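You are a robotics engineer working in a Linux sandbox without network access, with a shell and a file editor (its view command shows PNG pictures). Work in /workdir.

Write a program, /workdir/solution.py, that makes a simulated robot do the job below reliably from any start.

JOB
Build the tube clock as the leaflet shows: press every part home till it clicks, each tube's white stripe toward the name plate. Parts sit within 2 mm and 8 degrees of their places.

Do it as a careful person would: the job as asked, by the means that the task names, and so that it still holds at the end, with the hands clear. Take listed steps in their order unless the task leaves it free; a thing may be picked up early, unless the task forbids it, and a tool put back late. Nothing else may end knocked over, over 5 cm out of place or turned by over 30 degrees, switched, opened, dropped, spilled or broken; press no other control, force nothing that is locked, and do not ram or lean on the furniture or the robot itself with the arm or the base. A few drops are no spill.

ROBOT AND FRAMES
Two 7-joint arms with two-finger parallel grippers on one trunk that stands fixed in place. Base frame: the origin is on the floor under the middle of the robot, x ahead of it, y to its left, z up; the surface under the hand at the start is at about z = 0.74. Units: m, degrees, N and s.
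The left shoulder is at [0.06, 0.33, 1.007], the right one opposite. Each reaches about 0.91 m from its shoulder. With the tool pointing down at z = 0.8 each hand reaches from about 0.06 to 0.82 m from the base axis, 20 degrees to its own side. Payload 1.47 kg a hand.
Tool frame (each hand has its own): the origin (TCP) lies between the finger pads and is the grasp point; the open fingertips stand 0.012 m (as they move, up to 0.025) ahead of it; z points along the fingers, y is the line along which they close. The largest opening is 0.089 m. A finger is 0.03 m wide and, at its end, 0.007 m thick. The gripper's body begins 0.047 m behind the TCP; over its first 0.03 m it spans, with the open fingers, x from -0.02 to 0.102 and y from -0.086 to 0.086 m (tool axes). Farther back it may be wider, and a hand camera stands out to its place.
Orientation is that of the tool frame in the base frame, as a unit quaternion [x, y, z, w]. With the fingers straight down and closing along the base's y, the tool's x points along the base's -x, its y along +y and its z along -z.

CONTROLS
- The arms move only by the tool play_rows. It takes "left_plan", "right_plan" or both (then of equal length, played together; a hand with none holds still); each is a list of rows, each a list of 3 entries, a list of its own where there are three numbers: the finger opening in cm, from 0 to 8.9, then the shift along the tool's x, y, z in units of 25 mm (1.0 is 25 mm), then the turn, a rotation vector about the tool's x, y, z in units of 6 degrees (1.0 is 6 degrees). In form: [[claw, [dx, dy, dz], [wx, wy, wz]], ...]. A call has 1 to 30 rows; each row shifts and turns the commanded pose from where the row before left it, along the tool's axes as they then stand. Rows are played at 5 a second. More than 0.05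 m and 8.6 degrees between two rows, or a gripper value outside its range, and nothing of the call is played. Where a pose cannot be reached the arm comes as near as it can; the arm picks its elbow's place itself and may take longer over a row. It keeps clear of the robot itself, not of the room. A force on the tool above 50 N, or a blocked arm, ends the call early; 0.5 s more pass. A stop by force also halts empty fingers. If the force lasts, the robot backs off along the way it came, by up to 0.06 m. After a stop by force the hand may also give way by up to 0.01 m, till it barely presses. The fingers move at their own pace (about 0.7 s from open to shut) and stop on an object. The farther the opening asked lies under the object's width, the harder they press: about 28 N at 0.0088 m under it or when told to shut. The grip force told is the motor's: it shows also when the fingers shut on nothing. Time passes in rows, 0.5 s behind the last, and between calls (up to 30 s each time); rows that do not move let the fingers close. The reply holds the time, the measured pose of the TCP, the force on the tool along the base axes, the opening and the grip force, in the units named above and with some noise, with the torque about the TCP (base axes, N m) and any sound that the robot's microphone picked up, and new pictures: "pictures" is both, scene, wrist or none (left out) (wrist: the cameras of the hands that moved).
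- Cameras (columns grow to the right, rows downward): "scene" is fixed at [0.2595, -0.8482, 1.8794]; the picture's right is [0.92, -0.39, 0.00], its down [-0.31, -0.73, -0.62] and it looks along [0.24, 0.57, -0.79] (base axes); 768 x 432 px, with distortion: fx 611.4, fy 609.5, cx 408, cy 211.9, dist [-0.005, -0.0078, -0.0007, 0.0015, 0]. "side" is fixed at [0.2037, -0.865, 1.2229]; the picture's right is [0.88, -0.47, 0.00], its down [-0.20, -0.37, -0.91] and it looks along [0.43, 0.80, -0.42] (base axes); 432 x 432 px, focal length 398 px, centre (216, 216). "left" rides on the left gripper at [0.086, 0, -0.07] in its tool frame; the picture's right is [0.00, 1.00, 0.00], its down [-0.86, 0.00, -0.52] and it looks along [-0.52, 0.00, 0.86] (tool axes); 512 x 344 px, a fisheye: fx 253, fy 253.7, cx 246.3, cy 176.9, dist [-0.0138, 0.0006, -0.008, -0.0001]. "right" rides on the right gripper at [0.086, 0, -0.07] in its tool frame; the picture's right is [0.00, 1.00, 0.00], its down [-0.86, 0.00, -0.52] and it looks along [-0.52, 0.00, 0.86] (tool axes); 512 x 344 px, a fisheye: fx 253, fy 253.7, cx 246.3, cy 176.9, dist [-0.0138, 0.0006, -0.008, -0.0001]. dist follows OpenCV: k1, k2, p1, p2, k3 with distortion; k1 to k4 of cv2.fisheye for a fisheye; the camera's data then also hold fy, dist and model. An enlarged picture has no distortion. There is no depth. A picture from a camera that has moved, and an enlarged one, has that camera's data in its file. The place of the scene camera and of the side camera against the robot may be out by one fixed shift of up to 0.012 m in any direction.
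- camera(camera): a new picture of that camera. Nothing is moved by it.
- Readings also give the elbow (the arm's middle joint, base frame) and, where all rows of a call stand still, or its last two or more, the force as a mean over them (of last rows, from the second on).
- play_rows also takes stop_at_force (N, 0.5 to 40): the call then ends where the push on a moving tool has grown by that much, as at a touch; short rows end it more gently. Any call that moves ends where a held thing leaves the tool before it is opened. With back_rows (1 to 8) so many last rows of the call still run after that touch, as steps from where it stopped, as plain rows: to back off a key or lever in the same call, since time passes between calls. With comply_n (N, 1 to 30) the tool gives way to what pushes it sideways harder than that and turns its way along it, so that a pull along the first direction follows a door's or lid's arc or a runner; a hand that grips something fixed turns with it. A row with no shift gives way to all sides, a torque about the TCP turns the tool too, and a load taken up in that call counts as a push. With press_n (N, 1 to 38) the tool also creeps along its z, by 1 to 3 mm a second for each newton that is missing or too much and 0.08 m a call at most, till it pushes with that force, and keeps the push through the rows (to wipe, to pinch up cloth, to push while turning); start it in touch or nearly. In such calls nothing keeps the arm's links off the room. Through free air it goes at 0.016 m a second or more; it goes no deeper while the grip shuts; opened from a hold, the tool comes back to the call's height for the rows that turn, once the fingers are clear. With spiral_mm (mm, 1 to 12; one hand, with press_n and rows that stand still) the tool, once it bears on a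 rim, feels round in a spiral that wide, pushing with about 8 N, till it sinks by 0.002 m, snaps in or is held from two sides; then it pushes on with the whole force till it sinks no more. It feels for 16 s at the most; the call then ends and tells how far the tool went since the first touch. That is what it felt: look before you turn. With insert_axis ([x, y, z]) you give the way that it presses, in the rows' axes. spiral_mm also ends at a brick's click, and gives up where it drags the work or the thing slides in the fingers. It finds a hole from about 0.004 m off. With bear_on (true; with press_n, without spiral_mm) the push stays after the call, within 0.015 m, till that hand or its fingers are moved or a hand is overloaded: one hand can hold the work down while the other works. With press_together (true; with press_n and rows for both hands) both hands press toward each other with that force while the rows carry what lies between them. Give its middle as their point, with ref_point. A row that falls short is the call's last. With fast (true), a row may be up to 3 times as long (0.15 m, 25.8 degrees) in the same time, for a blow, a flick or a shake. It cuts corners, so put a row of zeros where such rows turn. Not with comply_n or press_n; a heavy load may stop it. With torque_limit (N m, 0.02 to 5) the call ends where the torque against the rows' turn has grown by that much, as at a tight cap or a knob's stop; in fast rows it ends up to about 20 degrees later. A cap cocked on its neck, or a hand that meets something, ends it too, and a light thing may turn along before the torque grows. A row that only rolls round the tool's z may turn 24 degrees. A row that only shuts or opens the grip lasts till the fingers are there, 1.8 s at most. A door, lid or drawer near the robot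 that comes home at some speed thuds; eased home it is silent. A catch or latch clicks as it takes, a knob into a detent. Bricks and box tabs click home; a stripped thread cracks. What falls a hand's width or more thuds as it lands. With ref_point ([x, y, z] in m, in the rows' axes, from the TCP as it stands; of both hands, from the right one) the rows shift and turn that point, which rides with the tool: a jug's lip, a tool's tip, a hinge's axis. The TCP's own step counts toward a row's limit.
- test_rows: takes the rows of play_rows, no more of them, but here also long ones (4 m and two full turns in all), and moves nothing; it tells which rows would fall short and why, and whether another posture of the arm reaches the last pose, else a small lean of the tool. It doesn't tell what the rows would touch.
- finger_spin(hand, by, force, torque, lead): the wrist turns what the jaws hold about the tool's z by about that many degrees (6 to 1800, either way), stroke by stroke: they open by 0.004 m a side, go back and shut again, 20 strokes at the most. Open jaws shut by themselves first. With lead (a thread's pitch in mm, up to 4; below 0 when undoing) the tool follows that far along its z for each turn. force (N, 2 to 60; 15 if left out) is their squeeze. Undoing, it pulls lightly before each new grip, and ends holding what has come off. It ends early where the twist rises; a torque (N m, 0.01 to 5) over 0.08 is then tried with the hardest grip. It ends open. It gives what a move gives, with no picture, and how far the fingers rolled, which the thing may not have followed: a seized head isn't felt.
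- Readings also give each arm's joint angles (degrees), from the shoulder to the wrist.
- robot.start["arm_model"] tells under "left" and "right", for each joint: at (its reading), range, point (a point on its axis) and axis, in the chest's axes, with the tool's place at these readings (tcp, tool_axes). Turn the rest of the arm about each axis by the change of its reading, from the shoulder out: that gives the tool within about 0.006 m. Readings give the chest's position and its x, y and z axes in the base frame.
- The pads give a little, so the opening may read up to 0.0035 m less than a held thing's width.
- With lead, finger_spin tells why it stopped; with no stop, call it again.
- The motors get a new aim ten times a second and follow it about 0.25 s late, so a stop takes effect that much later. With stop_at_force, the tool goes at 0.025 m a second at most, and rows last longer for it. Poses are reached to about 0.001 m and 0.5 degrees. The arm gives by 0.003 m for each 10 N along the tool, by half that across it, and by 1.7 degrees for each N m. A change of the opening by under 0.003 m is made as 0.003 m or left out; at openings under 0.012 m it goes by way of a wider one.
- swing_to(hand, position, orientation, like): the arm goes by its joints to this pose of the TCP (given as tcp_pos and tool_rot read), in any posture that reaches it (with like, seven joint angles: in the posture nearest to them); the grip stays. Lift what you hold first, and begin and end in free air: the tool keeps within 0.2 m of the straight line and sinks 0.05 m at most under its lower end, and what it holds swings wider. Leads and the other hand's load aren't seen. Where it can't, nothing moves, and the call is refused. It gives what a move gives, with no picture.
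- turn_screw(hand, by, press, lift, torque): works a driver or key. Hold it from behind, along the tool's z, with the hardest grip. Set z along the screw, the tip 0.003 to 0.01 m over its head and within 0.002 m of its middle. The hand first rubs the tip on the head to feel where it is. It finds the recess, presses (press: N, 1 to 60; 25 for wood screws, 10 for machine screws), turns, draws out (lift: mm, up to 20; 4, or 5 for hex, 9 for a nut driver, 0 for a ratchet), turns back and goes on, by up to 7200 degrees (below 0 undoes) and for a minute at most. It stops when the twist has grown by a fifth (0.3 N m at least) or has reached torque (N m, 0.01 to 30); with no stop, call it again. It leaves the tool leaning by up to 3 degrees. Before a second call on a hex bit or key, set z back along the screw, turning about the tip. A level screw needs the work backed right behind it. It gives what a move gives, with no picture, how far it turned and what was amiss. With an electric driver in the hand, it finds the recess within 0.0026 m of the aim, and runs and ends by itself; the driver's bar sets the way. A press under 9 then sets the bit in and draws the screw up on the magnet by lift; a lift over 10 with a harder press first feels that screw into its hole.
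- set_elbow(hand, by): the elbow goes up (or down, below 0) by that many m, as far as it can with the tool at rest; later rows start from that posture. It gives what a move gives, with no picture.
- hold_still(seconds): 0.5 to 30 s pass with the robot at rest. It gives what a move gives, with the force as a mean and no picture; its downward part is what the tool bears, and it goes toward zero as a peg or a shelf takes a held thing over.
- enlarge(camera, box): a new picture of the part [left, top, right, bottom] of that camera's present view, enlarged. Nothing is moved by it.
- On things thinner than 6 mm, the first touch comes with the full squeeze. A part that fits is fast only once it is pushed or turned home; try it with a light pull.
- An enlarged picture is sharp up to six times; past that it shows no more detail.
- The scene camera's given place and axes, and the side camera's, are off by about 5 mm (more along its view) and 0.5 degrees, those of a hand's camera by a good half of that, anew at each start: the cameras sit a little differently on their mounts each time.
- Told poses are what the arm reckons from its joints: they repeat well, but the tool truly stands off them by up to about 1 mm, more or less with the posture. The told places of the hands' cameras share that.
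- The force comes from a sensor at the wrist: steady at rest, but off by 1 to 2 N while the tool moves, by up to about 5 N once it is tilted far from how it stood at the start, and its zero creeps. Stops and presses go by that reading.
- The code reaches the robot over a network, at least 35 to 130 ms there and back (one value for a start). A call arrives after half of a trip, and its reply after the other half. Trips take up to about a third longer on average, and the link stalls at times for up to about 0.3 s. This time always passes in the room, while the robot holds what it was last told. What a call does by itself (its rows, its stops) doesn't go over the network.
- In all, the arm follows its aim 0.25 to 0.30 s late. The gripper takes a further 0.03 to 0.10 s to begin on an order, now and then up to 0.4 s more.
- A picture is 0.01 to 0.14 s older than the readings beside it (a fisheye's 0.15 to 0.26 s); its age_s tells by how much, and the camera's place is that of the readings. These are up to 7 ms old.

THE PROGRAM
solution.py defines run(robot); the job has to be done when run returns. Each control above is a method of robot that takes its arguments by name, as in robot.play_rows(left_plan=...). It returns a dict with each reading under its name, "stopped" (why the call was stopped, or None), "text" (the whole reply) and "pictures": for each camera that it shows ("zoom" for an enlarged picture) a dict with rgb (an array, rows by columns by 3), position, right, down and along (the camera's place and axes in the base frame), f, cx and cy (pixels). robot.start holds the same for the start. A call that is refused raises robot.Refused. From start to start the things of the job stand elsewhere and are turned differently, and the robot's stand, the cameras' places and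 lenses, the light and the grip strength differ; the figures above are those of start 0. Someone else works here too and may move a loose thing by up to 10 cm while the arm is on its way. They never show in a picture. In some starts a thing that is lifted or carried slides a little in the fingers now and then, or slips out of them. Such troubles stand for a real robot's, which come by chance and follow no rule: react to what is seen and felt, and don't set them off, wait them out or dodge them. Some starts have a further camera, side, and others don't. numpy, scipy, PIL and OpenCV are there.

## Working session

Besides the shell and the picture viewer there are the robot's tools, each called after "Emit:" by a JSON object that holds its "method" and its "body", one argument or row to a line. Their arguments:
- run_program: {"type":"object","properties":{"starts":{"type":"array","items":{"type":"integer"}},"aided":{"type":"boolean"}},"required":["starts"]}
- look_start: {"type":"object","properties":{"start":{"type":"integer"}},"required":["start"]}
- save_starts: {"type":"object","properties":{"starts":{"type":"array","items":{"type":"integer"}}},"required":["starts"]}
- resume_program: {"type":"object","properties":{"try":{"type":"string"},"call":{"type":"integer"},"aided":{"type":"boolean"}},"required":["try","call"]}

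Start 0 reads:
time: 0.0
left_tcp_pos: [0.4471, 0.12, 1.0579]
left_tool_rot: [0.0, 1.0, 0.001, -0.001]
left_ft_force: [0.0, 0.0, 0.0]
left_wrist_torque: [0.0, 0.0, 0.0]
left_finger_gap: 0.0887
left_grip_force: 0.0
left_joint angles: [41.1, -7.7, -11.8, 110.2, -1.6, 77.5, -150.1]
left_elbow: [0.076, 0.3301, 1.304]
right_tcp_pos: [0.3837, -0.2588, 1.0939]
right_tool_rot: [0.001, 1.0, -0.002, 0.0]
right_ft_force: [0.0, 0.0, 0.0]
right_wrist_torque: [0.0, 0.0, 0.0]
right_finger_gap: 0.0887
right_grip_force: 0.1
right_joint angles: [74.7, -42.6, -40.5, 120.9, -26.3, 93.7, -139.2]
right_elbow: [0.0483, -0.5019, 1.25]
chest position: [0.0001, -0.0, 1.007]
chest axes: [[1.0, -0.0002, 0.0], [0.0002, 1.0, 0.0], [0.0, 0.0, 1.0]]
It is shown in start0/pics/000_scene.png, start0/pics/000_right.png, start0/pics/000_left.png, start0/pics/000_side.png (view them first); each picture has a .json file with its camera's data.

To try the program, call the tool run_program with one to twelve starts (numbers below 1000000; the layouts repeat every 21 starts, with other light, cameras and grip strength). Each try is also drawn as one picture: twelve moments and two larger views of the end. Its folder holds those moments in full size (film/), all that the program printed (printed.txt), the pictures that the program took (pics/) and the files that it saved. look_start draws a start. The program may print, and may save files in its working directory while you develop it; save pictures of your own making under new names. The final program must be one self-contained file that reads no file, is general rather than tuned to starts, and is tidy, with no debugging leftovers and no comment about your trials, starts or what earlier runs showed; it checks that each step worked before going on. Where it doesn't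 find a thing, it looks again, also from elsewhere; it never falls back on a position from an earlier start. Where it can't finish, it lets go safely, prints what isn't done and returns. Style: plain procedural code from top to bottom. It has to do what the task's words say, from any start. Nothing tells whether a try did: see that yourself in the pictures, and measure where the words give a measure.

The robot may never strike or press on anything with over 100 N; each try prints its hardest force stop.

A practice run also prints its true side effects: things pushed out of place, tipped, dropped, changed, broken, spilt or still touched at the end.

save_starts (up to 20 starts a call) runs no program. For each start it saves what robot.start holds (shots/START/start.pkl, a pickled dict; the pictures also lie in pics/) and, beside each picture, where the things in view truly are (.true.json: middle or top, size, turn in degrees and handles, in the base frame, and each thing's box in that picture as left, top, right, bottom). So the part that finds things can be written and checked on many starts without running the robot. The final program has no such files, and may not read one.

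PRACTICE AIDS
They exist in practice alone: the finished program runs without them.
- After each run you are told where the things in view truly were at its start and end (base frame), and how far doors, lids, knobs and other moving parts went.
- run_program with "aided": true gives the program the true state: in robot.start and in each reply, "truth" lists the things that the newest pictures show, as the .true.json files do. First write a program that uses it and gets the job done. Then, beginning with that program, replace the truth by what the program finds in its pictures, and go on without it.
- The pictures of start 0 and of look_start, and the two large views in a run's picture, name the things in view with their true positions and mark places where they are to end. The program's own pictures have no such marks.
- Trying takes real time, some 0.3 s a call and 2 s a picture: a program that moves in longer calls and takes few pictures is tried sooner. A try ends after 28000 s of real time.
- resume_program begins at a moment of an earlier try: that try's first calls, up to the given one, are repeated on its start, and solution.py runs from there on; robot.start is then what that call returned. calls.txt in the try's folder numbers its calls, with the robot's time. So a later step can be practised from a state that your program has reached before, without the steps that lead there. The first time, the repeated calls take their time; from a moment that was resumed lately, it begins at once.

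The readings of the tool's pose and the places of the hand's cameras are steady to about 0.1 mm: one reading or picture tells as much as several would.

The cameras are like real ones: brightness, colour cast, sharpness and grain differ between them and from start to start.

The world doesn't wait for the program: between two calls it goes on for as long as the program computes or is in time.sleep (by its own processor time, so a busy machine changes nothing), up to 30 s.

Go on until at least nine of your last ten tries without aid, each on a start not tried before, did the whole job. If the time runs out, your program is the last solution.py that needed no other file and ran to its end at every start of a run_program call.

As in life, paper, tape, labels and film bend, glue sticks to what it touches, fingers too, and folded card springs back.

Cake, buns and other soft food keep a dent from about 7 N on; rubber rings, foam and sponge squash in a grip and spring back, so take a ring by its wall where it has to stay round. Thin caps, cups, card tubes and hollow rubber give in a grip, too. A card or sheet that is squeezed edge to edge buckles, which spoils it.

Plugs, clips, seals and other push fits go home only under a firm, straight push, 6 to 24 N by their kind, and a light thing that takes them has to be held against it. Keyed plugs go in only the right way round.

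```bash
cd /workdir; ls -laR . | head -50; cat start0/pics/*.json; nproc; free -g; python3 -V
```

```text
.:
total 16
drwxr-xr-x  4 agent agent 4096 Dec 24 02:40 .
drwxr-xr-x 22 root  root  4096 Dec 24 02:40 ..
drwxr-xr-x  2 agent agent 4096 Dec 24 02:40 pics
drwxr-xr-x  3 agent agent 4096 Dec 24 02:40 start0

./pics:
total 8
drwxr-xr-x 2 agent agent 4096 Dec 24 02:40 .
drwxr-xr-x 4 agent agent 4096 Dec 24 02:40 ..

./start0:
total 12
drwxr-xr-x 3 agent agent 4096 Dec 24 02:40 .
drwxr-xr-x 4 agent agent 4096 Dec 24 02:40 ..
drwxr-xr-x 2 agent agent 4096 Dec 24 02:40 pics

./start0/pics:
total 1300
drwxr-xr-x 2 agent agent   4096 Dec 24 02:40 .
drwxr-xr-x 3 agent agent   4096 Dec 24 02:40 ..
-rw-r--r-- 1 agent agent    269 Jan  1  1970 000_left.json
-rw-r--r-- 1 agent agent 273800 Jan  1  1970 000_left.png
-rw-r--r-- 1 agent agent    273 Jan  1  1970 000_right.json
-rw-r--r-- 1 agent agent 267330 Jan  1  1970 000_right.png
-rw-r--r-- 1 agent agent    278 Jan  1  1970 000_scene.json
-rw-r--r-- 1 agent agent 504920 Jan  1  1970 000_scene.png
-rw-r--r-- 1 agent agent    195 Jan  1  1970 000_side.json
-rw-r--r-- 1 agent agent 251265 Jan  1  1970 000_side.png
{"position": [0.3601, 0.1207, 1.1283], "right": [0.0, 1.0, 0.0007], "down": [0.8573, -0.0004, 0.5148], "along": [0.5148, 0.0007, -0.8573], "f": 253.0, "cx": 246.3, "cy": 176.9, "fy": 253.7, "dist": [-0.0138, 0.0006, -0.008, -0.0001], "model": "fisheye", "age_s": 0.237}{"position": [0.2983, -0.2599, 1.165], "right": [0.0021, 1.0, -0.003], "down": [0.8563, -0.0003, 0.5164], "along": [0.5164, -0.0037, -0.8563], "f": 253.0, "cx": 246.3, "cy": 176.9, "fy": 253.7, "dist": [-0.0138, 0.0006, -0.008, -0.0001], "model": "fisheye", "age_s": 0.191}{"position": [0.2595, -0.8482, 1.8794], "right": [0.9204, -0.3911, 0.0], "down": [-0.3082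, -0.7254, -0.6155], "along": [0.2407, 0.5664, -0.7882], "f": 611.4, "cx": 408.0, "cy": 211.9, "fy": 609.5, "dist": [-0.005, -0.0078, -0.0007, 0.0015, 0], "model": "radial", "age_s": 0.094}{"position": [0.2037, -0.865, 1.2229], "right": [0.8802, -0.4745, 0.0], "down": [-0.2, -0.3711, -0.9068], "along": [0.4303, 0.7982, -0.4215], "f": 398.3, "cx": 216.0, "cy": 216.0, "age_s": 0.112}2
               total        used        free      shared  buff/cache   available
Mem:               3           0           3           0           0           3
Swap:              0           0           0
Python 3.13.15
```

View /workdir/start0/pics/000_scene.png

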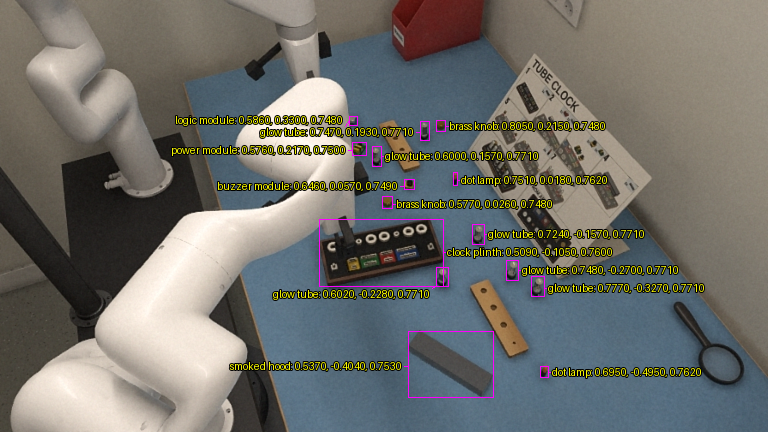

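View /workdir/start0/pics/000_right.png

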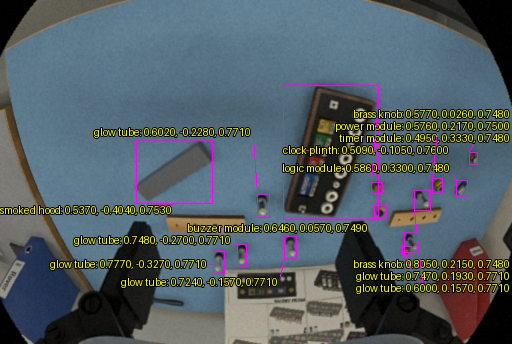

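View /workdir/start0/pics/000_left.png

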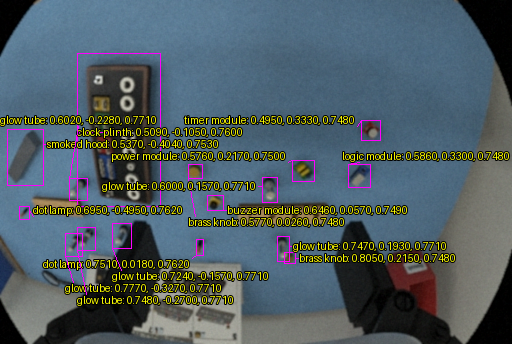

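View /workdir/start0/pics/000_side.png

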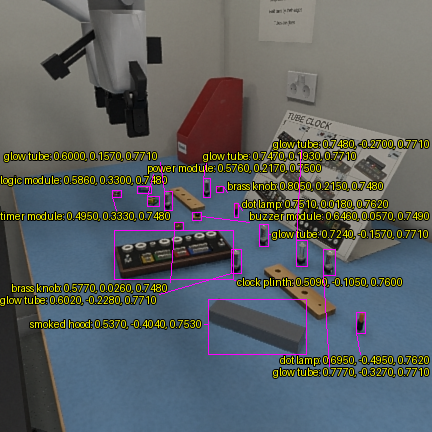

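Emit:
{"method": "save_starts", "body": {
  "starts": [0,1,2,3,4,5,6,7,8,9,10,11,12,13,14,15,16,17,18,19]
}}

```text
shots/0: start.pkl, pics/000_scene.true.json, pics/000_right.true.json, pics/000_left.true.json, pics/000_side.true.json
shots/1: start.pkl, pics/000_scene.true.json, pics/000_right.true.json, pics/000_left.true.json, pics/000_side.true.json
shots/2: start.pkl, pics/000_scene.true.json, pics/000_right.true.json, pics/000_left.true.json, pics/000_side.true.json
shots/3: start.pkl, pics/000_scene.true.json, pics/000_right.true.json, pics/000_left.true.json, pics/000_side.true.json
shots/4: start.pkl, pics/000_scene.true.json, pics/000_right.true.json, pics/000_left.true.json, pics/000_side.true.json
shots/5: start.pkl, pics/000_scene.true.json, pics/000_right.true.json, pics/000_left.true.json, pics/000_side.true.json
shots/6: start.pkl, pics/000_scene.true.json, pics/000_right.true.json, pics/000_left.true.json, pics/000_side.true.json
shots/7: start.pkl, pics/000_scene.true.json, pics/000_right.true.json, pics/000_left.true.json, pics/000_side.true.json
shots/8: start.pkl, pics/000_scene.true.json, pics/000_right.true.json, pics/000_left.true.json, pics/000_side.true.json
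shots/9: start.pkl, pics/000_scene.true.json, pics/000_right.true.json, pics/000_left.true.json, pics/000_side.true.json
shots/10: start.pkl, pics/000_scene.true.json, pics/000_right.true.json, pics/000_left.true.json, pics/000_side.true.json
shots/11: start.pkl, pics/000_scene.true.json, pics/000_right.true.json, pics/000_left.true.json, pics/000_side.true.json
shots/12: start.pkl, pics/000_scene.true.json, pics/000_right.true.json, pics/000_left.true.json, pics/000_side.true.json
shots/13: start.pkl, pics/000_scene.true.json, pics/000_right.true.json, pics/000_left.true.json, pics/000_side.true.json
shots/14: start.pkl, pics/000_scene.true.json, pics/000_right.true.json, pics/000_left.true.json, pics/000_side.true.json
shots/15: start.pkl, pics/000_scene.true.json, pics/000_right.true.json, pics/000_left.true.json, pics/000_side.true.json
shots/16: start.pkl, pics/000_scene.true.json, pics/000_right.true.json, pics/000_left.true.json, pics/000_side.true.json
shots/17: start.pkl, pics/000_scene.true.json, pics/000_right.true.json, pics/000_left.true.json, pics/000_side.true.json
shots/18: start.pkl, pics/000_scene.true.json, pics/000_right.true.json, pics/000_left.true.json, pics/000_side.true.json
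shots/19: start.pkl, pics/000_scene.true.json, pics/000_right.true.json, pics/000_left.true.json, pics/000_side.true.json
```

```bash
cd /workdir; ls -R shots/0; cat shots/0/pics/000_scene.true.json; echo; python3 -c "
import pickle
d=pickle.load(open('shots/0/start.pkl','rb'))
for k,v in d.items():
    if k!='pictures': print(k,':',v)
for k,v in d['pictures'].items():
    print(k,{a:(b if a!='rgb' else b.shape) for a,b in v.items()})
"
```

```text
shots/0:
pics
start.pkl

shots/0/pics:
000_left.json
000_left.png
000_left.true.json
000_right.json
000_right.png
000_right.true.json
000_scene.json
000_scene.png
000_scene.true.json
000_side.json
000_side.png
000_side.true.json
{"time_s": 0.0, "things": [{"name": "clock plinth", "centre": [0.509, -0.105, 0.76], "size": [0.26, 0.116, 0.041], "yaw": 171.0, "tilt": 0, "foot_top_z": [0.74, 0.781], "box": [319, 219, 443, 286]}, {"name": "logic module", "centre": [0.586, 0.33, 0.748], "size": [0.044, 0.023, 0.016], "yaw": 147.0, "tilt": 0, "foot_top_z": [0.74, 0.756], "box": [349, 116, 357, 125]}, {"name": "timer module", "centre": [0.495, 0.333, 0.748], "size": [0.028, 0.023, 0.016], "yaw": -121.0, "tilt": 0, "foot_top_z": [0.74, 0.756]}, {"name": "power module", "centre": [0.576, 0.217, 0.75], "size": [0.036, 0.023, 0.019], "yaw": 42.0, "tilt": 0, "foot_top_z": [0.74, 0.759], "box": [352, 142, 366, 155]}, {"name": "buzzer module", "centre": [0.646, 0.057, 0.749], "size": [0.02, 0.023, 0.018], "yaw": -125.0, "tilt": 0, "foot_top_z": [0.74, 0.758], "box": [404, 179, 414, 189]}, {"name": "smoked hood", "centre": [0.537, -0.404, 0.753], "size": [0.169, 0.04, 0.026], "yaw": 123.0, "tilt": 0, "foot_top_z": [0.74, 0.766], "box": [408, 331, 493, 397]}, {"name": "brass knob", "centre": [0.805, 0.215, 0.748], "size": [0.022, 0.022, 0.015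], "yaw": 93.0, "tilt": 0, "foot_top_z": [0.74, 0.755], "box": [436, 120, 445, 131]}, {"name": "brass knob", "centre": [0.577, 0.026, 0.748], "size": [0.022, 0.022, 0.015], "yaw": -66.0, "tilt": 0, "foot_top_z": [0.74, 0.755], "box": [382, 196, 392, 208]}, {"name": "dot lamp", "centre": [0.751, 0.018, 0.762], "size": [0.011, 0.011, 0.043], "yaw": 46.0, "tilt": 0, "foot_top_z": [0.74, 0.783], "box": [453, 172, 457, 185]}, {"name": "dot lamp", "centre": [0.695, -0.495, 0.762], "size": [0.011, 0.011, 0.043], "yaw": 112.0, "tilt": 0, "foot_top_z": [0.74, 0.783], "box": [540, 366, 548, 377]}, {"name": "glow tube", "centre": [0.747, 0.193, 0.771], "size": [0.022, 0.022, 0.062], "yaw": 167.0, "tilt": 0, "foot_top_z": [0.74, 0.801], "box": [420, 121, 429, 140]}, {"name": "glow tube", "centre": [0.6, 0.157, 0.771], "size": [0.022, 0.022, 0.062], "yaw": 21.0, "tilt": 0, "foot_top_z": [0.74, 0.801], "box": [372, 146, 381, 166]}, {"name": "glow tube", "centre": [0.724, -0.157, 0.771], "size": [0.022, 0.022, 0.062], "yaw": 3.0, "tilt": 0, "foot_top_z": [0.74, 0.801], "box": [472, 224, 484, 244]}, {"name": "glow tube", "centre": [0.777, -0.327, 0.771], "size": [0.022, 0.022, 0.062], "yaw": -5.0, "tilt": 0, "foot_top_z": [0.74, 0.801], "box": [531, 276, 544, 296]}, {"name": "glow tube", "centre": [0.748, -0.27, 0.771], "size": [0.022, 0.022, 0.062], "yaw": -137.0, "tilt": 0, "foot_top_z": [0.74, 0.801], "box": [506, 260, 518, 280]}, {"name": "glow tube", "centre": [0.602, -0.228, 0.771], "size": [0.022, 0.022, 0.062], "yaw": 122.0, "tilt": 0, "foot_top_z": [0.74, 0.801], "box": [436, 267, 448, 286]}]}
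stopped : None
text : time: 0.0
left_tcp_pos: [0.4471, 0.12, 1.0579]
left_tool_rot: [0.0, 1.0, 0.001, -0.001]
left_ft_force: [0.0, 0.0, 0.0]
left_wrist_torque: [0.0, 0.0, 0.0]
left_finger_gap: 0.0887
left_grip_force: 0.0
left_joint angles: [41.1, -7.7, -11.8, 110.2, -1.6, 77.5, -150.1]
left_elbow: [0.076, 0.3301, 1.304]
right_tcp_pos: [0.3837, -0.2588, 1.0939]
right_tool_rot: [0.001, 1.0, -0.002, 0.0]
right_ft_force: [0.0, 0.0, 0.0]
right_wrist_torque: [0.0, 0.0, 0.0]
right_finger_gap: 0.0887
right_grip_force: 0.1
right_joint angles: [74.7, -42.6, -40.5, 120.9, -26.3, 93.7, -139.2]
right_elbow: [0.0483, -0.5019, 1.25]
chest position: [0.0001, -0.0, 1.007]
chest axes: [[1.0, -0.0002, 0.0], [0.0002, 1.0, 0.0], [0.0, 0.0, 1.0]]
time : 0.0
left_tcp_pos : [0.4471, 0.12, 1.0579]
left_tool_rot : [0.0, 1.0, 0.001, -0.001]
left_ft_force : [0.0, 0.0, 0.0]
left_wrist_torque : [0.0, 0.0, 0.0]
left_finger_gap : 0.0887
left_grip_force : 0.0
left_joint angles : [41.1, -7.7, -11.8, 110.2, -1.6, 77.5, -150.1]
left_elbow : [0.076, 0.3301, 1.304]
right_tcp_pos : [0.3837, -0.2588, 1.0939]
right_tool_rot : [0.001, 1.0, -0.002, 0.0]
right_ft_force : [0.0, 0.0, 0.0]
right_wrist_torque : [0.0, 0.0, 0.0]
right_finger_gap : 0.0887
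right_grip_force : 0.1
right_joint angles : [74.7, -42.6, -40.5, 120.9, -26.3, 93.7, -139.2]
right_elbow : [0.0483, -0.5019, 1.25]
chest position : [0.0001, -0.0, 1.007]
chest axes : [[1.0, -0.0002, 0.0], [0.0002, 1.0, 0.0], [0.0, 0.0, 1.0]]
arm_model : {'left': {'at': [41.15, -7.72, -11.8, 110.21, -1.62, 77.46, -150.15], 'range': [[-175.0, 175.0], [-116.0, 118.0], [-175.0, 175.0], [-3.0, 181.0], [-175.0, 175.0], [-95.0, 178.0], [-175.0, 175.0]], 'point': [[0.06, 0.33, 0.0], [0.06, 0.33, 0.0], [0.0304, 0.3559, 0.2903], [0.0758, 0.3305, 0.2972], [0.3816, 0.1578, 0.2978], [0.3816, 0.1578, 0.2978], [0.4473, 0.1201, 0.2007]], 'axis': [[0.0, 0.0, -1.0], [0.658, 0.753, 0.0], [0.1011, -0.0884, -0.9909], [0.4916, 0.8704, -0.0275], [-0.8466, 0.485, 0.219], [0.4971, 0.8677, 0.0001], [0.0016, -0.001, 1.0]], 'slides': [False, False, False, False, False, False, False], 'tcp': [0.4471, 0.1203, 0.0509], 'tool_axes': [[-1.0, -0.0007, 0.0016], [-0.0007, 1.0, 0.001], [-0.0016, 0.001, -1.0]]}, 'right': {'at': [74.68, -42.62, -40.49, 120.93, -26.29, 93.72, -139.17], 'range': [[-175.0, 175.0], [-116.0, 118.0], [-175.0, 175.0], [-3.0, 181.0], [-175.0, 175.0], [-95.0, 178.0], [-175.0, 175.0]], 'point': [[0.06, -0.33, 0.0], [0.06, -0.33, 0.0], [0.0076, -0.5214, 0.2156], [0.0482, -0.502, 0.2426], [0.3261, -0.3076, 0.3338], [0.3261, -0.3076, 0.3338], [0.3837, -0.2583, 0.2367]], 'axis': [[0.0, 0.0, 1.0], [-0.9645, 0.2642, 0.0], [-0.1789, -0.6531, 0.7358], [-0.6073, 0.6617, 0.4397], [0.756, 0.6515, 0.0635], [-0.6527, 0.7576, -0.0025], [0.0006, -0.0029, -1.0]], 'slides': [False, False, False, False, False, False, False], 'tcp': [0.3838, -0.2587, 0.0869], 'tool_axes': [[-1.0, 0.0014, -0.0006], [0.0014, 1.0, -0.0029], [0.0006, -0.0029, -1.0]]}}
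scene {'position': array([ 0.2595, -0.8482,  1.8794]), 'right': array([ 0.9204, -0.3911,  0.    ]), 'down': array([-0.3082, -0.7254, -0.6155]), 'along': array([ 0.2407,  0.5664, -0.7882]), 'f': 611.4, 'cx': 408.0, 'cy': 211.9, 'fy': 609.5, 'dist': array([-0.005 , -0.0078, -0.0007,  0.0015,  0.    ]), 'model': 'radial', 'age_s': 0.094, 'rgb': (432, 768, 3)}
right {'position': array([ 0.2983, -0.2599,  1.165 ]), 'right': array([ 0.0021,  1.    , -0.003 ]), 'down': array([ 8.563e-01, -3.000e-04,  5.164e-01]), 'along': array([ 0.5164, -0.0037, -0.8563]), 'f': 253.0, 'cx': 246.3, 'cy': 176.9, 'fy': 253.7, 'dist': array([-0.0138,  0.0006, -0.008 , -0.0001]), 'model': 'fisheye', 'age_s': 0.191, 'rgb': (344, 512, 3)}
left {'position': array([0.3601, 0.1207, 1.1283]), 'right': array([0.e+00, 1.e+00, 7.e-04]), 'down': array([ 8.573e-01, -4.000e-04,  5.148e-01]), 'along': array([ 5.148e-01,  7.000e-04, -8.573e-01]), 'f': 253.0, 'cx': 246.3, 'cy': 176.9, 'fy': 253.7, 'dist': array([-0.0138,  0.0006, -0.008 , -0.0001]), 'model': 'fisheye', 'age_s': 0.237, 'rgb': (344, 512, 3)}
side {'position': array([ 0.2037, -0.865 ,  1.2229]), 'right': array([ 0.8802, -0.4745,  0.    ]), 'down': array([-0.2   , -0.3711, -0.9068]), 'along': array([ 0.4303,  0.7982, -0.4215]), 'f': 398.3, 'cx': 216.0, 'cy': 216.0, 'age_s': 0.112, 'rgb': (432, 432, 3)}
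```

View /workdir/shots/0/pics/000_scene.png

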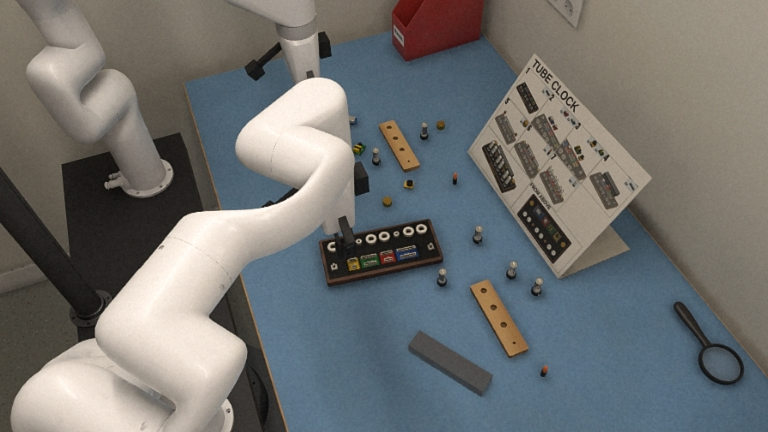

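```bash
cd /workdir; mkdir -p v; python3 -c "
import pickle, numpy as np, cv2
ims=[]
for s in range(20):
    d=pickle.load(open(f'shots/{s}/start.pkl','rb'))
    im=d['pictures']['scene']['rgb'].copy()
    print(s,im.shape,list(d['pictures']),d['left_tcp_pos'],d['right_tcp_pos'],d['chest position'],d['pictures']['scene']['position'], d['pictures']['left']['rgb'].shape, d['pictures']['left']['f'],d['pictures']['left']['cx'],d['pictures']['right']['f'])
    cv2.putText(im,str(s),(10,30),0,1,(255,255,0),2)
    ims.append(cv2.resize(im,(768,432)))
for k in range(0,20,6):
    b=ims[k:k+6]
    while len(b)<6: b.append(b[0]*0)
    cv2.imwrite(f'v/sc{k//6}.png',np.vstack([np.hstack(b[i:i+2]) for i in (0,2,4)])[...,::-1])
"
```

```text
0 (432, 768, 3) ['scene', 'right', 'left', 'side'] [0.4471, 0.12, 1.0579] [0.3837, -0.2588, 1.0939] [0.0001, -0.0, 1.007] [ 0.2595 -0.8482  1.8794] (344, 512, 3) 253.0 246.3 253.0
1 (432, 768, 3) ['scene', 'right', 'left', 'side'] [0.4535, 0.4143, 0.9993] [0.4539, -0.0915, 0.9899] [0.0002, 0.0001, 1.007] [ 0.8695 -0.9352  1.5428] (344, 512, 3) 253.0 246.3 253.0
2 (432, 768, 3) ['scene', 'right', 'left', 'side'] [0.4179, 0.1996, 1.0367] [0.5324, -0.2114, 0.9862] [0.0001, 0.0002, 1.0072] [0.1877 0.7169 1.3662] (344, 512, 3) 253.0 246.3 253.0
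3 (432, 768, 3) ['scene', 'right', 'left', 'side'] [0.4921, 0.2084, 0.9894] [0.4423, -0.1367, 0.9914] [-0.0001, 0.0001, 1.007] [ 0.3102 -0.7022  1.3445] (344, 512, 3) 253.0 246.3 253.0
4 (432, 768, 3) ['scene', 'right', 'left', 'side'] [0.423, 0.1878, 1.011] [0.4086, -0.2173, 1.0548] [-0.0, 0.0002, 1.0071] [0.8448 0.4654 1.6003] (344, 512, 3) 253.0 246.3 253.0
5 (432, 768, 3) ['scene', 'right', 'left', 'side'] [0.4119, 0.2111, 1.0859] [0.45, -0.1108, 1.0176] [0.0, -0.0, 1.0071] [0.2981 0.6189 1.4911] (344, 512, 3) 253.0 246.3 253.0
6 (432, 768, 3) ['scene', 'right', 'left', 'side'] [0.4782, 0.3669, 1.0733] [0.3843, -0.0745, 1.085] [0.0001, 0.0001, 1.0071] [ 0.7962 -0.5136  1.5332] (344, 512, 3) 253.0 246.3 253.0
7 (432, 768, 3) ['scene', 'right', 'left', 'side'] [0.3734, 0.1191, 1.0801] [0.4084, -0.2172, 1.0307] [-0.0, -0.0, 1.007] [ 0.1588 -0.9194  1.4014] (344, 512, 3) 253.0 246.3 253.0
8 (432, 768, 3) ['scene', 'right', 'left', 'side'] [0.3964, 0.2387, 1.0562] [0.4442, -0.1293, 1.0339] [-0.0, 0.0, 1.0071] [ 0.8445 -0.6839  1.4696] (344, 512, 3) 253.0 246.3 253.0
9 (432, 768, 3) ['scene', 'right', 'left', 'side'] [0.5333, 0.3353, 1.0354] [0.4336, -0.1612, 1.0199] [0.0001, 0.0, 1.007] [ 0.4551 -0.4737  1.5976] (344, 512, 3) 253.0 246.3 253.0
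10 (432, 768, 3) ['scene', 'right', 'left', 'side'] [0.448, 0.1174, 1.0395] [0.428, -0.1762, 1.0275] [-0.0001, -0.0001, 1.007] [0.7909 0.6187 1.4877] (344, 512, 3) 253.0 246.3 253.0
11 (432, 768, 3) ['scene', 'right', 'left', 'side'] [0.439, 0.1468, 0.9914] [0.4125, -0.2102, 1.0847] [-0.0002, 0.0001, 1.007] [ 0.232  -0.6831  1.4176] (344, 512, 3) 253.0 246.3 253.0
12 (432, 768, 3) ['scene', 'right', 'left', 'side'] [0.4556, 0.0807, 1.0217] [0.3906, -0.2478, 1.0897] [-0.0001, -0.0001, 1.007] [ 0.8017 -0.6201  1.5825] (344, 512, 3) 253.0 246.3 253.0
13 (432, 768, 3) ['scene', 'right', 'left', 'side'] [0.4386, 0.1478, 1.019] [0.4364, -0.154, 1.033] [0.0, 0.0001, 1.0069] [0.0973 0.7618 1.4503] (344, 512, 3) 253.0 246.3 253.0
14 (432, 768, 3) ['scene', 'right', 'left', 'side'] [0.3704, 0.1258, 1.0737] [0.4305, -0.1706, 1.0703] [-0.0001, -0.0, 1.0069] [ 0.2846 -0.7671  1.3915] (344, 512, 3) 253.0 246.3 253.0
15 (432, 768, 3) ['scene', 'right', 'left', 'side'] [0.448, 0.1161, 1.0363] [0.5384, -0.2973, 1.0112] [-0.0001, 0.0, 1.007] [0.7765 0.5437 1.6764] (344, 512, 3) 253.0 246.3 253.0
16 (432, 768, 3) ['scene', 'right', 'left', 'side'] [0.3846, 0.0709, 1.0624] [0.432, -0.3134, 1.0105] [0.0, -0.0, 1.0071] [0.1682 0.596  1.3647] (344, 512, 3) 253.0 246.3 253.0
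17 (432, 768, 3) ['scene', 'right', 'left', 'side'] [0.4135, 0.2092, 1.0884] [0.5082, -0.188, 0.9876] [0.0001, 0.0002, 1.007] [0.8082 0.4737 1.661 ] (344, 512, 3) 253.0 246.3 253.0
18 (432, 768, 3) ['scene', 'right', 'left', 'side'] [0.3692, 0.1314, 1.0904] [0.4206, -0.1928, 1.0159] [0.0, 0.0001, 1.007] [ 0.4615 -0.626   1.6343] (344, 512, 3) 253.0 246.3 253.0
19 (432, 768, 3) ['scene', 'right', 'left', 'side'] [0.4571, 0.0697, 1.0029] [0.394, -0.2427, 1.0829] [0.0001, 0.0001, 1.0069] [ 0.1305 -0.7373  1.3872] (344, 512, 3) 253.0 246.3 253.0
```

View /workdir/v/sc0.png

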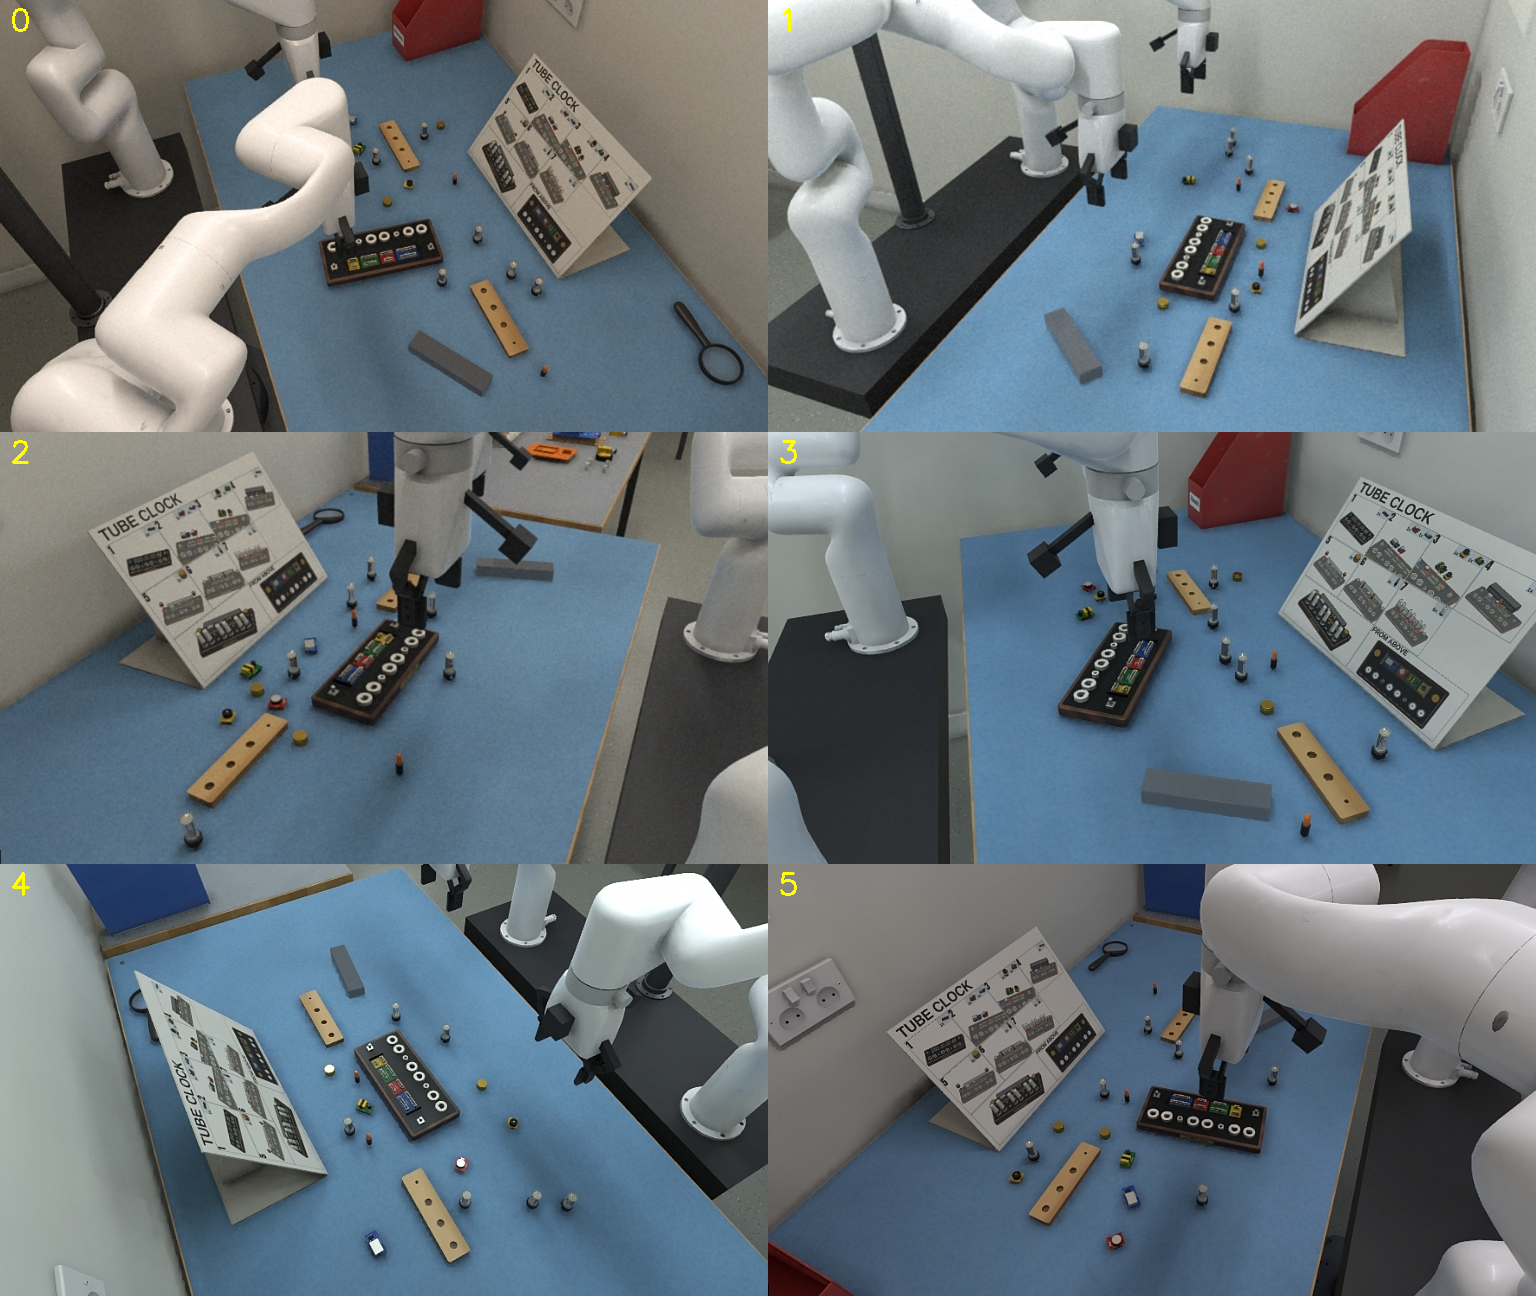

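```bash
cd /workdir; python3 -c "
import json,glob
for s in range(20):
    T={}
    for f in glob.glob(f'shots/{s}/pics/*.true.json'):
        for t in json.load(open(f))['things']:
            T[(t['name'],tuple(t['centre']))]=t
    print('---',s,len(T))
    print('; '.join(f\"{t['name'].split()[0]} {t['centre'][0]:.2f},{t['centre'][1]:.2f} y{t['yaw']:.0f}\"+(f' TILT{t[\"tilt\"]}' if t['tilt'] else '') for k,t in sorted(T.items())))
"
cat > solution.py <<'EOF'
import numpy as np, cv2
def run(robot):
    r=robot.enlarge(camera='scene',box=[1100//2-100,40,660,285])
    print(r['text'])
    print({k:(v if k!='rgb' else v.shape) for k,v in r['pictures']['zoom'].items()})
    r=robot.enlarge(camera='scene',box=[310,200,450,300])
    print({k:(v if k!='rgb' else v.shape) for k,v in r['pictures']['zoom'].items()})
    r=robot.enlarge(camera='right',box=[270,70,390,230])
    print({k:(v if k!='rgb' else v.shape) for k,v in r['pictures']['zoom'].items()})
    r=robot.enlarge(camera='right',box=[210,250,350,344])
    print({k:(v if k!='rgb' else v.shape) for k,v in r['pictures']['zoom'].items()})
    r=robot.enlarge(camera='left',box=[0,0,512,344])
    print({k:(v if k!='rgb' else v.shape) for k,v in r['pictures']['zoom'].items()})
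    r=robot.enlarge(camera='left',box=[250,110,390,210])
    print({k:(v if k!='rgb' else v.shape) for k,v in r['pictures']['zoom'].items()})
    print(r['text'])
    print([m for m in dir(robot) if not m.startswith('_')])
EOF
```

```text
--- 0 16
brass 0.58,0.03 y-66; brass 0.81,0.21 y93; buzzer 0.65,0.06 y-125; clock 0.51,-0.10 y171; dot 0.69,-0.49 y112; dot 0.75,0.02 y46; glow 0.60,0.16 y21; glow 0.60,-0.23 y122; glow 0.72,-0.16 y3; glow 0.75,0.19 y167; glow 0.75,-0.27 y-137; glow 0.78,-0.33 y-5; logic 0.59,0.33 y147; power 0.58,0.22 y42; smoked 0.54,-0.40 y123; timer 0.49,0.33 y-121
--- 1 16
brass 0.56,-0.10 y19; brass 0.69,0.15 y-120; buzzer 0.71,0.00 y-158; clock 0.59,0.07 y-90; dot 0.59,0.36 y-50; dot 0.72,0.04 y-144; glow 0.46,0.01 y159; glow 0.51,0.61 y57; glow 0.52,0.54 y-16; glow 0.58,-0.26 y72; glow 0.59,0.46 y-106; glow 0.69,-0.07 y138; logic 0.43,0.08 y-71; power 0.46,0.37 y-165; smoked 0.44,-0.26 y139; timer 0.73,0.32 y169
--- 2 16
brass 0.62,0.22 y59; brass 0.75,0.16 y86; buzzer 0.75,0.23 y-156; clock 0.59,0.02 y-90; dot 0.45,0.22 y-75; dot 0.70,-0.08 y13; glow 0.47,-0.01 y-140; glow 0.58,-0.18 y101; glow 0.64,0.43 y142; glow 0.71,0.10 y-167; glow 0.74,-0.14 y-52; glow 0.76,-0.26 y-102; logic 0.74,0.01 y-53; power 0.79,0.12 y-92; smoked 0.48,-0.42 y-164; timer 0.70,0.17 y-158
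--- 3 16
brass 0.66,-0.11 y58; brass 0.80,0.31 y-5; buzzer 0.49,0.33 y-84; clock 0.46,0.06 y-125; dot 0.60,-0.34 y-160; dot 0.72,-0.02 y143; glow 0.59,0.29 y-48; glow 0.65,0.03 y125; glow 0.66,-0.03 y108; glow 0.67,0.14 y-161; glow 0.73,0.29 y-27; glow 0.77,-0.25 y24; logic 0.62,0.42 y106; power 0.44,0.27 y-169; smoked 0.51,-0.24 y151; timer 0.47,0.38 y118
--- 4 16
brass 0.44,0.04 y-39; brass 0.72,-0.15 y-140; buzzer 0.44,0.15 y-39; clock 0.59,-0.04 y-88; dot 0.67,-0.09 y72; dot 0.72,0.05 y-85; glow 0.45,-0.10 y106; glow 0.45,0.34 y65; glow 0.51,0.31 y10; glow 0.52,-0.21 y-110; glow 0.61,0.25 y-151; glow 0.74,0.01 y32; logic 0.79,0.24 y-89; power 0.69,-0.03 y130; smoked 0.56,-0.41 y-97; timer 0.58,0.18 y-141
--- 5 16
brass 0.67,0.16 y-160; brass 0.76,0.19 y-55; buzzer 0.77,0.32 y102; clock 0.50,0.04 y-170; dot 0.67,0.06 y-58; dot 0.80,-0.34 y123; glow 0.39,-0.13 y142; glow 0.42,0.22 y-137; glow 0.62,-0.12 y-111; glow 0.72,0.07 y124; glow 0.74,-0.17 y-168; glow 0.76,0.27 y21; logic 0.55,0.27 y-43; power 0.59,0.20 y-80; smoked 0.48,-0.32 y-120; timer 0.53,0.35 y49
--- 6 16
brass 0.71,-0.01 y97; brass 0.81,-0.23 y-85; buzzer 0.52,0.32 y-142; clock 0.55,0.08 y-81; dot 0.41,0.28 y-70; dot 0.68,0.14 y-170; glow 0.48,-0.10 y-92; glow 0.63,0.48 y1; glow 0.68,-0.07 y76; glow 0.76,0.23 y104; glow 0.76,-0.20 y44; glow 0.81,0.33 y-59; logic 0.71,0.06 y57; power 0.63,0.55 y4; smoked 0.52,-0.20 y-152; timer 0.41,0.17 y-139
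--- 7 16
brass 0.76,0.04 y110; brass 0.79,0.12 y94; buzzer 0.61,0.33 y46; clock 0.46,-0.01 y15; dot 0.47,0.29 y-165; dot 0.68,-0.21 y52; glow 0.47,-0.24 y94; glow 0.53,0.16 y-65; glow 0.55,-0.41 y13; glow 0.60,-0.17 y32; glow 0.69,-0.02 y61; glow 0.78,0.35 y65; logic 0.46,0.22 y63; power 0.43,-0.14 y141; smoked 0.71,-0.53 y-16; timer 0.78,0.26 y-90
--- 8 16
brass 0.54,0.22 y169; brass 0.72,0.14 y-81; buzzer 0.53,0.37 y-140; clock 0.62,0.02 y-90; dot 0.43,-0.23 y-144; dot 0.70,0.18 y28; glow 0.50,-0.10 y101; glow 0.59,0.21 y-150; glow 0.62,-0.17 y3; glow 0.74,0.42 y-78; glow 0.75,-0.07 y115; glow 0.84,-0.25 y124; logic 0.74,0.30 y32; power 0.44,0.03 y141; smoked 0.53,-0.38 y-146; timer 0.66,0.52 y-53
--- 9 16
brass 0.69,0.13 y-56; brass 0.79,-0.24 y-126; buzzer 0.58,0.47 y11; clock 0.52,0.03 y157; dot 0.67,0.24 y21; dot 0.73,-0.00 y-179; glow 0.55,0.56 y-175; glow 0.57,-0.11 y127; glow 0.61,0.21 y48; glow 0.63,0.34 y102; glow 0.65,-0.24 y10; glow 0.77,-0.04 y164; logic 0.64,0.46 y-3; power 0.51,0.18 y13; smoked 0.46,-0.19 y1; timer 0.71,0.51 y-159
--- 10 16
brass 0.58,-0.18 y-44; brass 0.84,0.15 y149; buzzer 0.61,0.38 y-139; clock 0.47,-0.06 y-170; dot 0.52,-0.31 y38; dot 0.74,0.18 y60; glow 0.49,0.33 y-40; glow 0.52,-0.27 y26; glow 0.59,-0.40 y-126; glow 0.62,0.15 y76; glow 0.65,-0.07 y87; glow 0.69,0.03 y15; logic 0.60,0.08 y1; power 0.45,0.12 y-110; smoked 0.44,-0.35 y-84; timer 0.74,0.11 y-50
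--- 11 16
brass 0.58,0.13 y-121; brass 0.74,-0.02 y11; buzzer 0.75,0.18 y-27; clock 0.53,-0.08 y54; dot 0.61,-0.31 y76; dot 0.76,0.06 y106; glow 0.42,0.22 y-131; glow 0.47,0.14 y103; glow 0.55,-0.27 y57; glow 0.71,-0.15 y-14; glow 0.72,0.28 y177; glow 0.73,-0.22 y167; logic 0.45,0.41 y-79; power 0.57,0.33 y-44; smoked 0.45,-0.37 y12; timer 0.52,0.19 y138
--- 12 16
brass 0.56,-0.32 y-178; brass 0.73,0.12 y116; buzzer 0.56,0.28 y160; clock 0.53,-0.06 y-85; dot 0.44,-0.31 y44; dot 0.55,0.42 y133; glow 0.51,0.16 y77; glow 0.66,-0.44 y123; glow 0.67,0.04 y75; glow 0.75,-0.39 y-29; glow 0.83,0.20 y118; glow 0.86,0.34 y-134; logic 0.74,-0.07 y-45; power 0.42,0.13 y-154; smoked 0.51,-0.41 y170; timer 0.58,0.33 y-174
--- 13 16
brass 0.46,0.24 y168; brass 0.75,-0.26 y-160; buzzer 0.73,0.14 y-10; clock 0.45,0.06 y-61; dot 0.46,-0.27 y106; dot 0.75,0.18 y-128; glow 0.52,-0.12 y59; glow 0.59,0.19 y-4; glow 0.63,0.19 y-82; glow 0.64,0.50 y-72; glow 0.68,0.16 y36; glow 0.76,-0.05 y-34; logic 0.48,0.37 y68; power 0.75,0.42 y-27; smoked 0.58,-0.20 y-79; timer 0.51,0.52 y7
--- 14 16
brass 0.47,-0.35 y131; brass 0.64,0.03 y5; buzzer 0.57,0.28 y174; clock 0.46,-0.03 y177; dot 0.62,0.39 y-50; dot 0.78,-0.10 y-135; glow 0.39,-0.19 y-13; glow 0.55,-0.41 y98; glow 0.62,0.08 y-80; glow 0.67,0.37 y31; glow 0.73,-0.41 y-19; glow 0.74,0.17 y148; logic 0.57,0.36 y164; power 0.53,0.12 y-168; smoked 0.55,-0.25 y-92; timer 0.80,0.26 y-97
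--- 15 16
brass 0.65,-0.07 y-2; brass 0.83,-0.32 y32; buzzer 0.76,0.33 y131; clock 0.46,-0.09 y-178; dot 0.69,0.22 y78 TILT90; dot 0.72,-0.28 y163; glow 0.47,0.27 y-163; glow 0.51,0.41 y-34; glow 0.54,-0.21 y170; glow 0.62,-0.21 y-51; glow 0.69,0.07 y140; glow 0.81,-0.40 y-8; logic 0.72,-0.03 y10; power 0.45,0.12 y-178; smoked 0.44,-0.35 y-36; timer 0.52,0.02 y-36
--- 16 16
brass 0.40,-0.28 y177; brass 0.65,-0.05 y-143; buzzer 0.40,0.10 y-10; clock 0.48,-0.11 y74; dot 0.50,-0.47 y-165; dot 0.56,0.06 y9; glow 0.59,0.32 y-115; glow 0.62,-0.10 y-143; glow 0.63,-0.57 y19; glow 0.74,-0.14 y-119; glow 0.78,-0.41 y56; glow 0.83,-0.32 y142; logic 0.79,0.25 y-28; power 0.65,0.03 y158; smoked 0.58,-0.38 y-91; timer 0.42,0.23 y-88
--- 17 16
brass 0.43,-0.18 y14; brass 0.69,-0.21 y-146; buzzer 0.52,0.10 y23; clock 0.59,-0.08 y-90; dot 0.76,0.18 y-61; dot 0.78,-0.01 y-178; glow 0.48,-0.11 y-8; glow 0.50,-0.20 y107; glow 0.57,0.36 y-136; glow 0.60,-0.40 y-120; glow 0.66,0.33 y12; glow 0.69,0.06 y12; logic 0.43,0.32 y125; power 0.55,0.16 y-176; smoked 0.47,-0.41 y13; timer 0.86,0.17 y39
--- 18 16
brass 0.62,-0.22 y153; brass 0.73,0.32 y-5; buzzer 0.54,0.21 y91; clock 0.51,-0.03 y74; dot 0.67,-0.41 y14 TILT45; dot 0.77,0.16 y-63; glow 0.43,0.20 y1; glow 0.63,0.40 y-107; glow 0.64,0.03 y69; glow 0.70,0.02 y24; glow 0.72,-0.17 y-40; glow 0.75,-0.33 y175; logic 0.55,0.35 y15; power 0.66,-0.06 y101; smoked 0.50,-0.42 y84; timer 0.58,0.18 y133
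--- 19 16
brass 0.42,-0.23 y145; brass 0.79,-0.34 y128; buzzer 0.60,0.21 y-129; clock 0.56,-0.10 y85; dot 0.51,-0.32 y-40; dot 0.74,0.06 y101; glow 0.49,-0.48 y-100; glow 0.49,-0.27 y-112; glow 0.61,0.26 y-120; glow 0.66,-0.15 y75; glow 0.70,0.03 y127; glow 0.90,-0.34 y30; logic 0.77,0.23 y-67; power 0.44,0.09 y-110; smoked 0.74,-0.22 y-86; timer 0.45,0.23 y-155
```

Emit:
{"method": "run_program", "body": {
  "starts": [0]
}}

```text
start 0: the program ran to its end; ended at 1 s after 6 calls; force stops 0; side effects: none; picture: runs/002_start0/film.png
truly, at the start (base frame, m): clock plinth middle [0.509, -0.105, 0.76], turned 171.0 degrees; logic module middle [0.586, 0.33, 0.748], turned 147.0 degrees; timer module middle [0.495, 0.333, 0.748], turned -121.0 degrees; power module middle [0.576, 0.217, 0.75], turned 42.0 degrees; buzzer module middle [0.646, 0.057, 0.749], turned -125.0 degrees; smoked hood middle [0.537, -0.404, 0.753], turned 123.0 degrees; brass knob middle [0.805, 0.215, 0.748], turned 93.0 degrees; brass knob middle [0.577, 0.026, 0.748], turned -66.0 degrees; dot lamp middle [0.751, 0.018, 0.762], turned 46.0 degrees; dot lamp middle [0.695, -0.495, 0.762], turned 112.0 degrees; glow tube middle [0.747, 0.193, 0.771], turned 167.0 degrees; glow tube middle [0.6, 0.157, 0.771], turned 21.0 degrees; glow tube middle [0.724, -0.157, 0.771], turned 3.0 degrees; glow tube middle [0.777, -0.327, 0.771], turned -5.0 degrees; glow tube middle [0.748, -0.27, 0.771], turned -137.0 degrees; glow tube middle [0.602, -0.228, 0.771], turned 122.0 degrees
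truly, at the end (base frame, m): clock plinth middle [0.509, -0.105, 0.76], turned 171.0 degrees; logic module middle [0.586, 0.33, 0.748], turned 147.0 degrees; timer module middle [0.495, 0.333, 0.748], turned -121.0 degrees; power module middle [0.576, 0.217, 0.75], turned 42.0 degrees; buzzer module middle [0.646, 0.057, 0.749], turned -125.0 degrees; smoked hood middle [0.537, -0.404, 0.753], turned 123.0 degrees; brass knob middle [0.805, 0.215, 0.748], turned 93.0 degrees; brass knob middle [0.577, 0.026, 0.748], turned -66.0 degrees; dot lamp middle [0.751, 0.018, 0.762], turned 46.0 degrees; dot lamp middle [0.695, -0.495, 0.762], turned 112.0 degrees; glow tube middle [0.747, 0.193, 0.771], turned 167.0 degrees; glow tube middle [0.6, 0.157, 0.771], turned 21.0 degrees; glow tube middle [0.724, -0.157, 0.771], turned 3.0 degrees; glow tube middle [0.777, -0.327, 0.771], turned -5.0 degrees; glow tube middle [0.748, -0.27, 0.771], turned -137.0 degrees; glow tube middle [0.602, -0.228, 0.771], turned 122.0 degrees
1.77 times; it has an f, cx and cy of its own
{'position': array([ 0.2595, -0.8482,  1.8794]), 'right': array([ 0.9204, -0.3911,  0.    ]), 'down': array([-0.3082, -0.7254, -0.6155]), 'along': array([ 0.2407,  0.5664, -0.7882]), 'f': 1082.2, 'cx': 123.9, 'cy': 305.1, 'age_s': 0.104, 'rgb': (435, 768, 3)}
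{'position': array([ 0.2595, -0.8482,  1.8794]), 'right': array([ 0.9204, -0.3911,  0.    ]), 'down': array([-0.3082, -0.7254, -0.6155]), 'along': array([ 0.2407,  0.5664, -0.7882]), 'f': 2649.7, 'cx': 505.4, 'cy': 51.7, 'age_s': 0.108, 'rgb': (435, 768, 3)}
{'position': array([ 0.2984, -0.2598,  1.1651]), 'right': array([ 0.0019,  1.    , -0.0025]), 'down': array([ 8.563e-01, -4.000e-04,  5.164e-01]), 'along': array([ 0.5164, -0.0032, -0.8563]), 'f': 677.0, 'cx': -11.2, 'cy': 348.5, 'age_s': 0.196, 'rgb': (512, 512, 3)}
{'position': array([ 0.2984, -0.2598,  1.1651]), 'right': array([ 0.002 ,  1.    , -0.0026]), 'down': array([ 8.563e-01, -4.000e-04,  5.164e-01]), 'along': array([ 0.5164, -0.0033, -0.8563]), 'f': 732.9, 'cx': 125.8, 'cy': -163.7, 'age_s': 0.199, 'rgb': (512, 512, 3)}
{'position': array([0.3602, 0.1208, 1.1284]), 'right': array([-4.e-04,  1.e+00,  6.e-04]), 'down': array([ 0.8571, -0.    ,  0.5152]), 'along': array([ 5.152e-01,  7.000e-04, -8.571e-01]), 'f': 119.4, 'cx': 255.8, 'cy': 255.8, 'age_s': 0.215, 'rgb': (512, 512, 3)}
{'position': array([0.3601, 0.1208, 1.1284]), 'right': array([-3.e-04,  1.e+00,  6.e-04]), 'down': array([ 0.8571, -0.    ,  0.5151]), 'along': array([ 5.151e-01,  7.000e-04, -8.571e-01]), 'f': 792.0, 'cx': -11.9, 'cy': 318.4, 'age_s': 0.219, 'rgb': (512, 512, 3)}
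3.13 times; it has an f, cx and cy of its own
['Refused', 'start']
```

```bash
cd /workdir; ls -R runs/002_start0; cat runs/002_start0/calls.txt
```

```text
runs/002_start0:
calls.txt
film
film.png
pics
printed.txt
solution.py

runs/002_start0/film:
00_0s.png
01_0s.png
02_0s.png
03_0s.png
04_0s.png
05_0s.png
06_1s.png
07_1s.png
08_1s.png
09_1s.png
10_1s.png
11_1s.png

runs/002_start0/pics:
000_left.json
000_left.png
000_right.json
000_right.png
000_scene.json
000_scene.png
000_side.json
000_side.png
001_zoom.json
001_zoom.png
002_zoom.json
002_zoom.png
003_zoom.json
003_zoom.png
004_zoom.json
004_zoom.png
005_zoom.json
005_zoom.png
006_zoom.json
006_zoom.png
1 0.1 s enlarge
2 0.2 s enlarge
3 0.3 s enlarge
4 0.3 s enlarge
5 0.4 s enlarge
6 0.5 s enlarge
```

View /workdir/runs/002_start0/pics/001_zoom.png

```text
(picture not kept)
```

View /workdir/runs/002_start0/pics/002_zoom.png

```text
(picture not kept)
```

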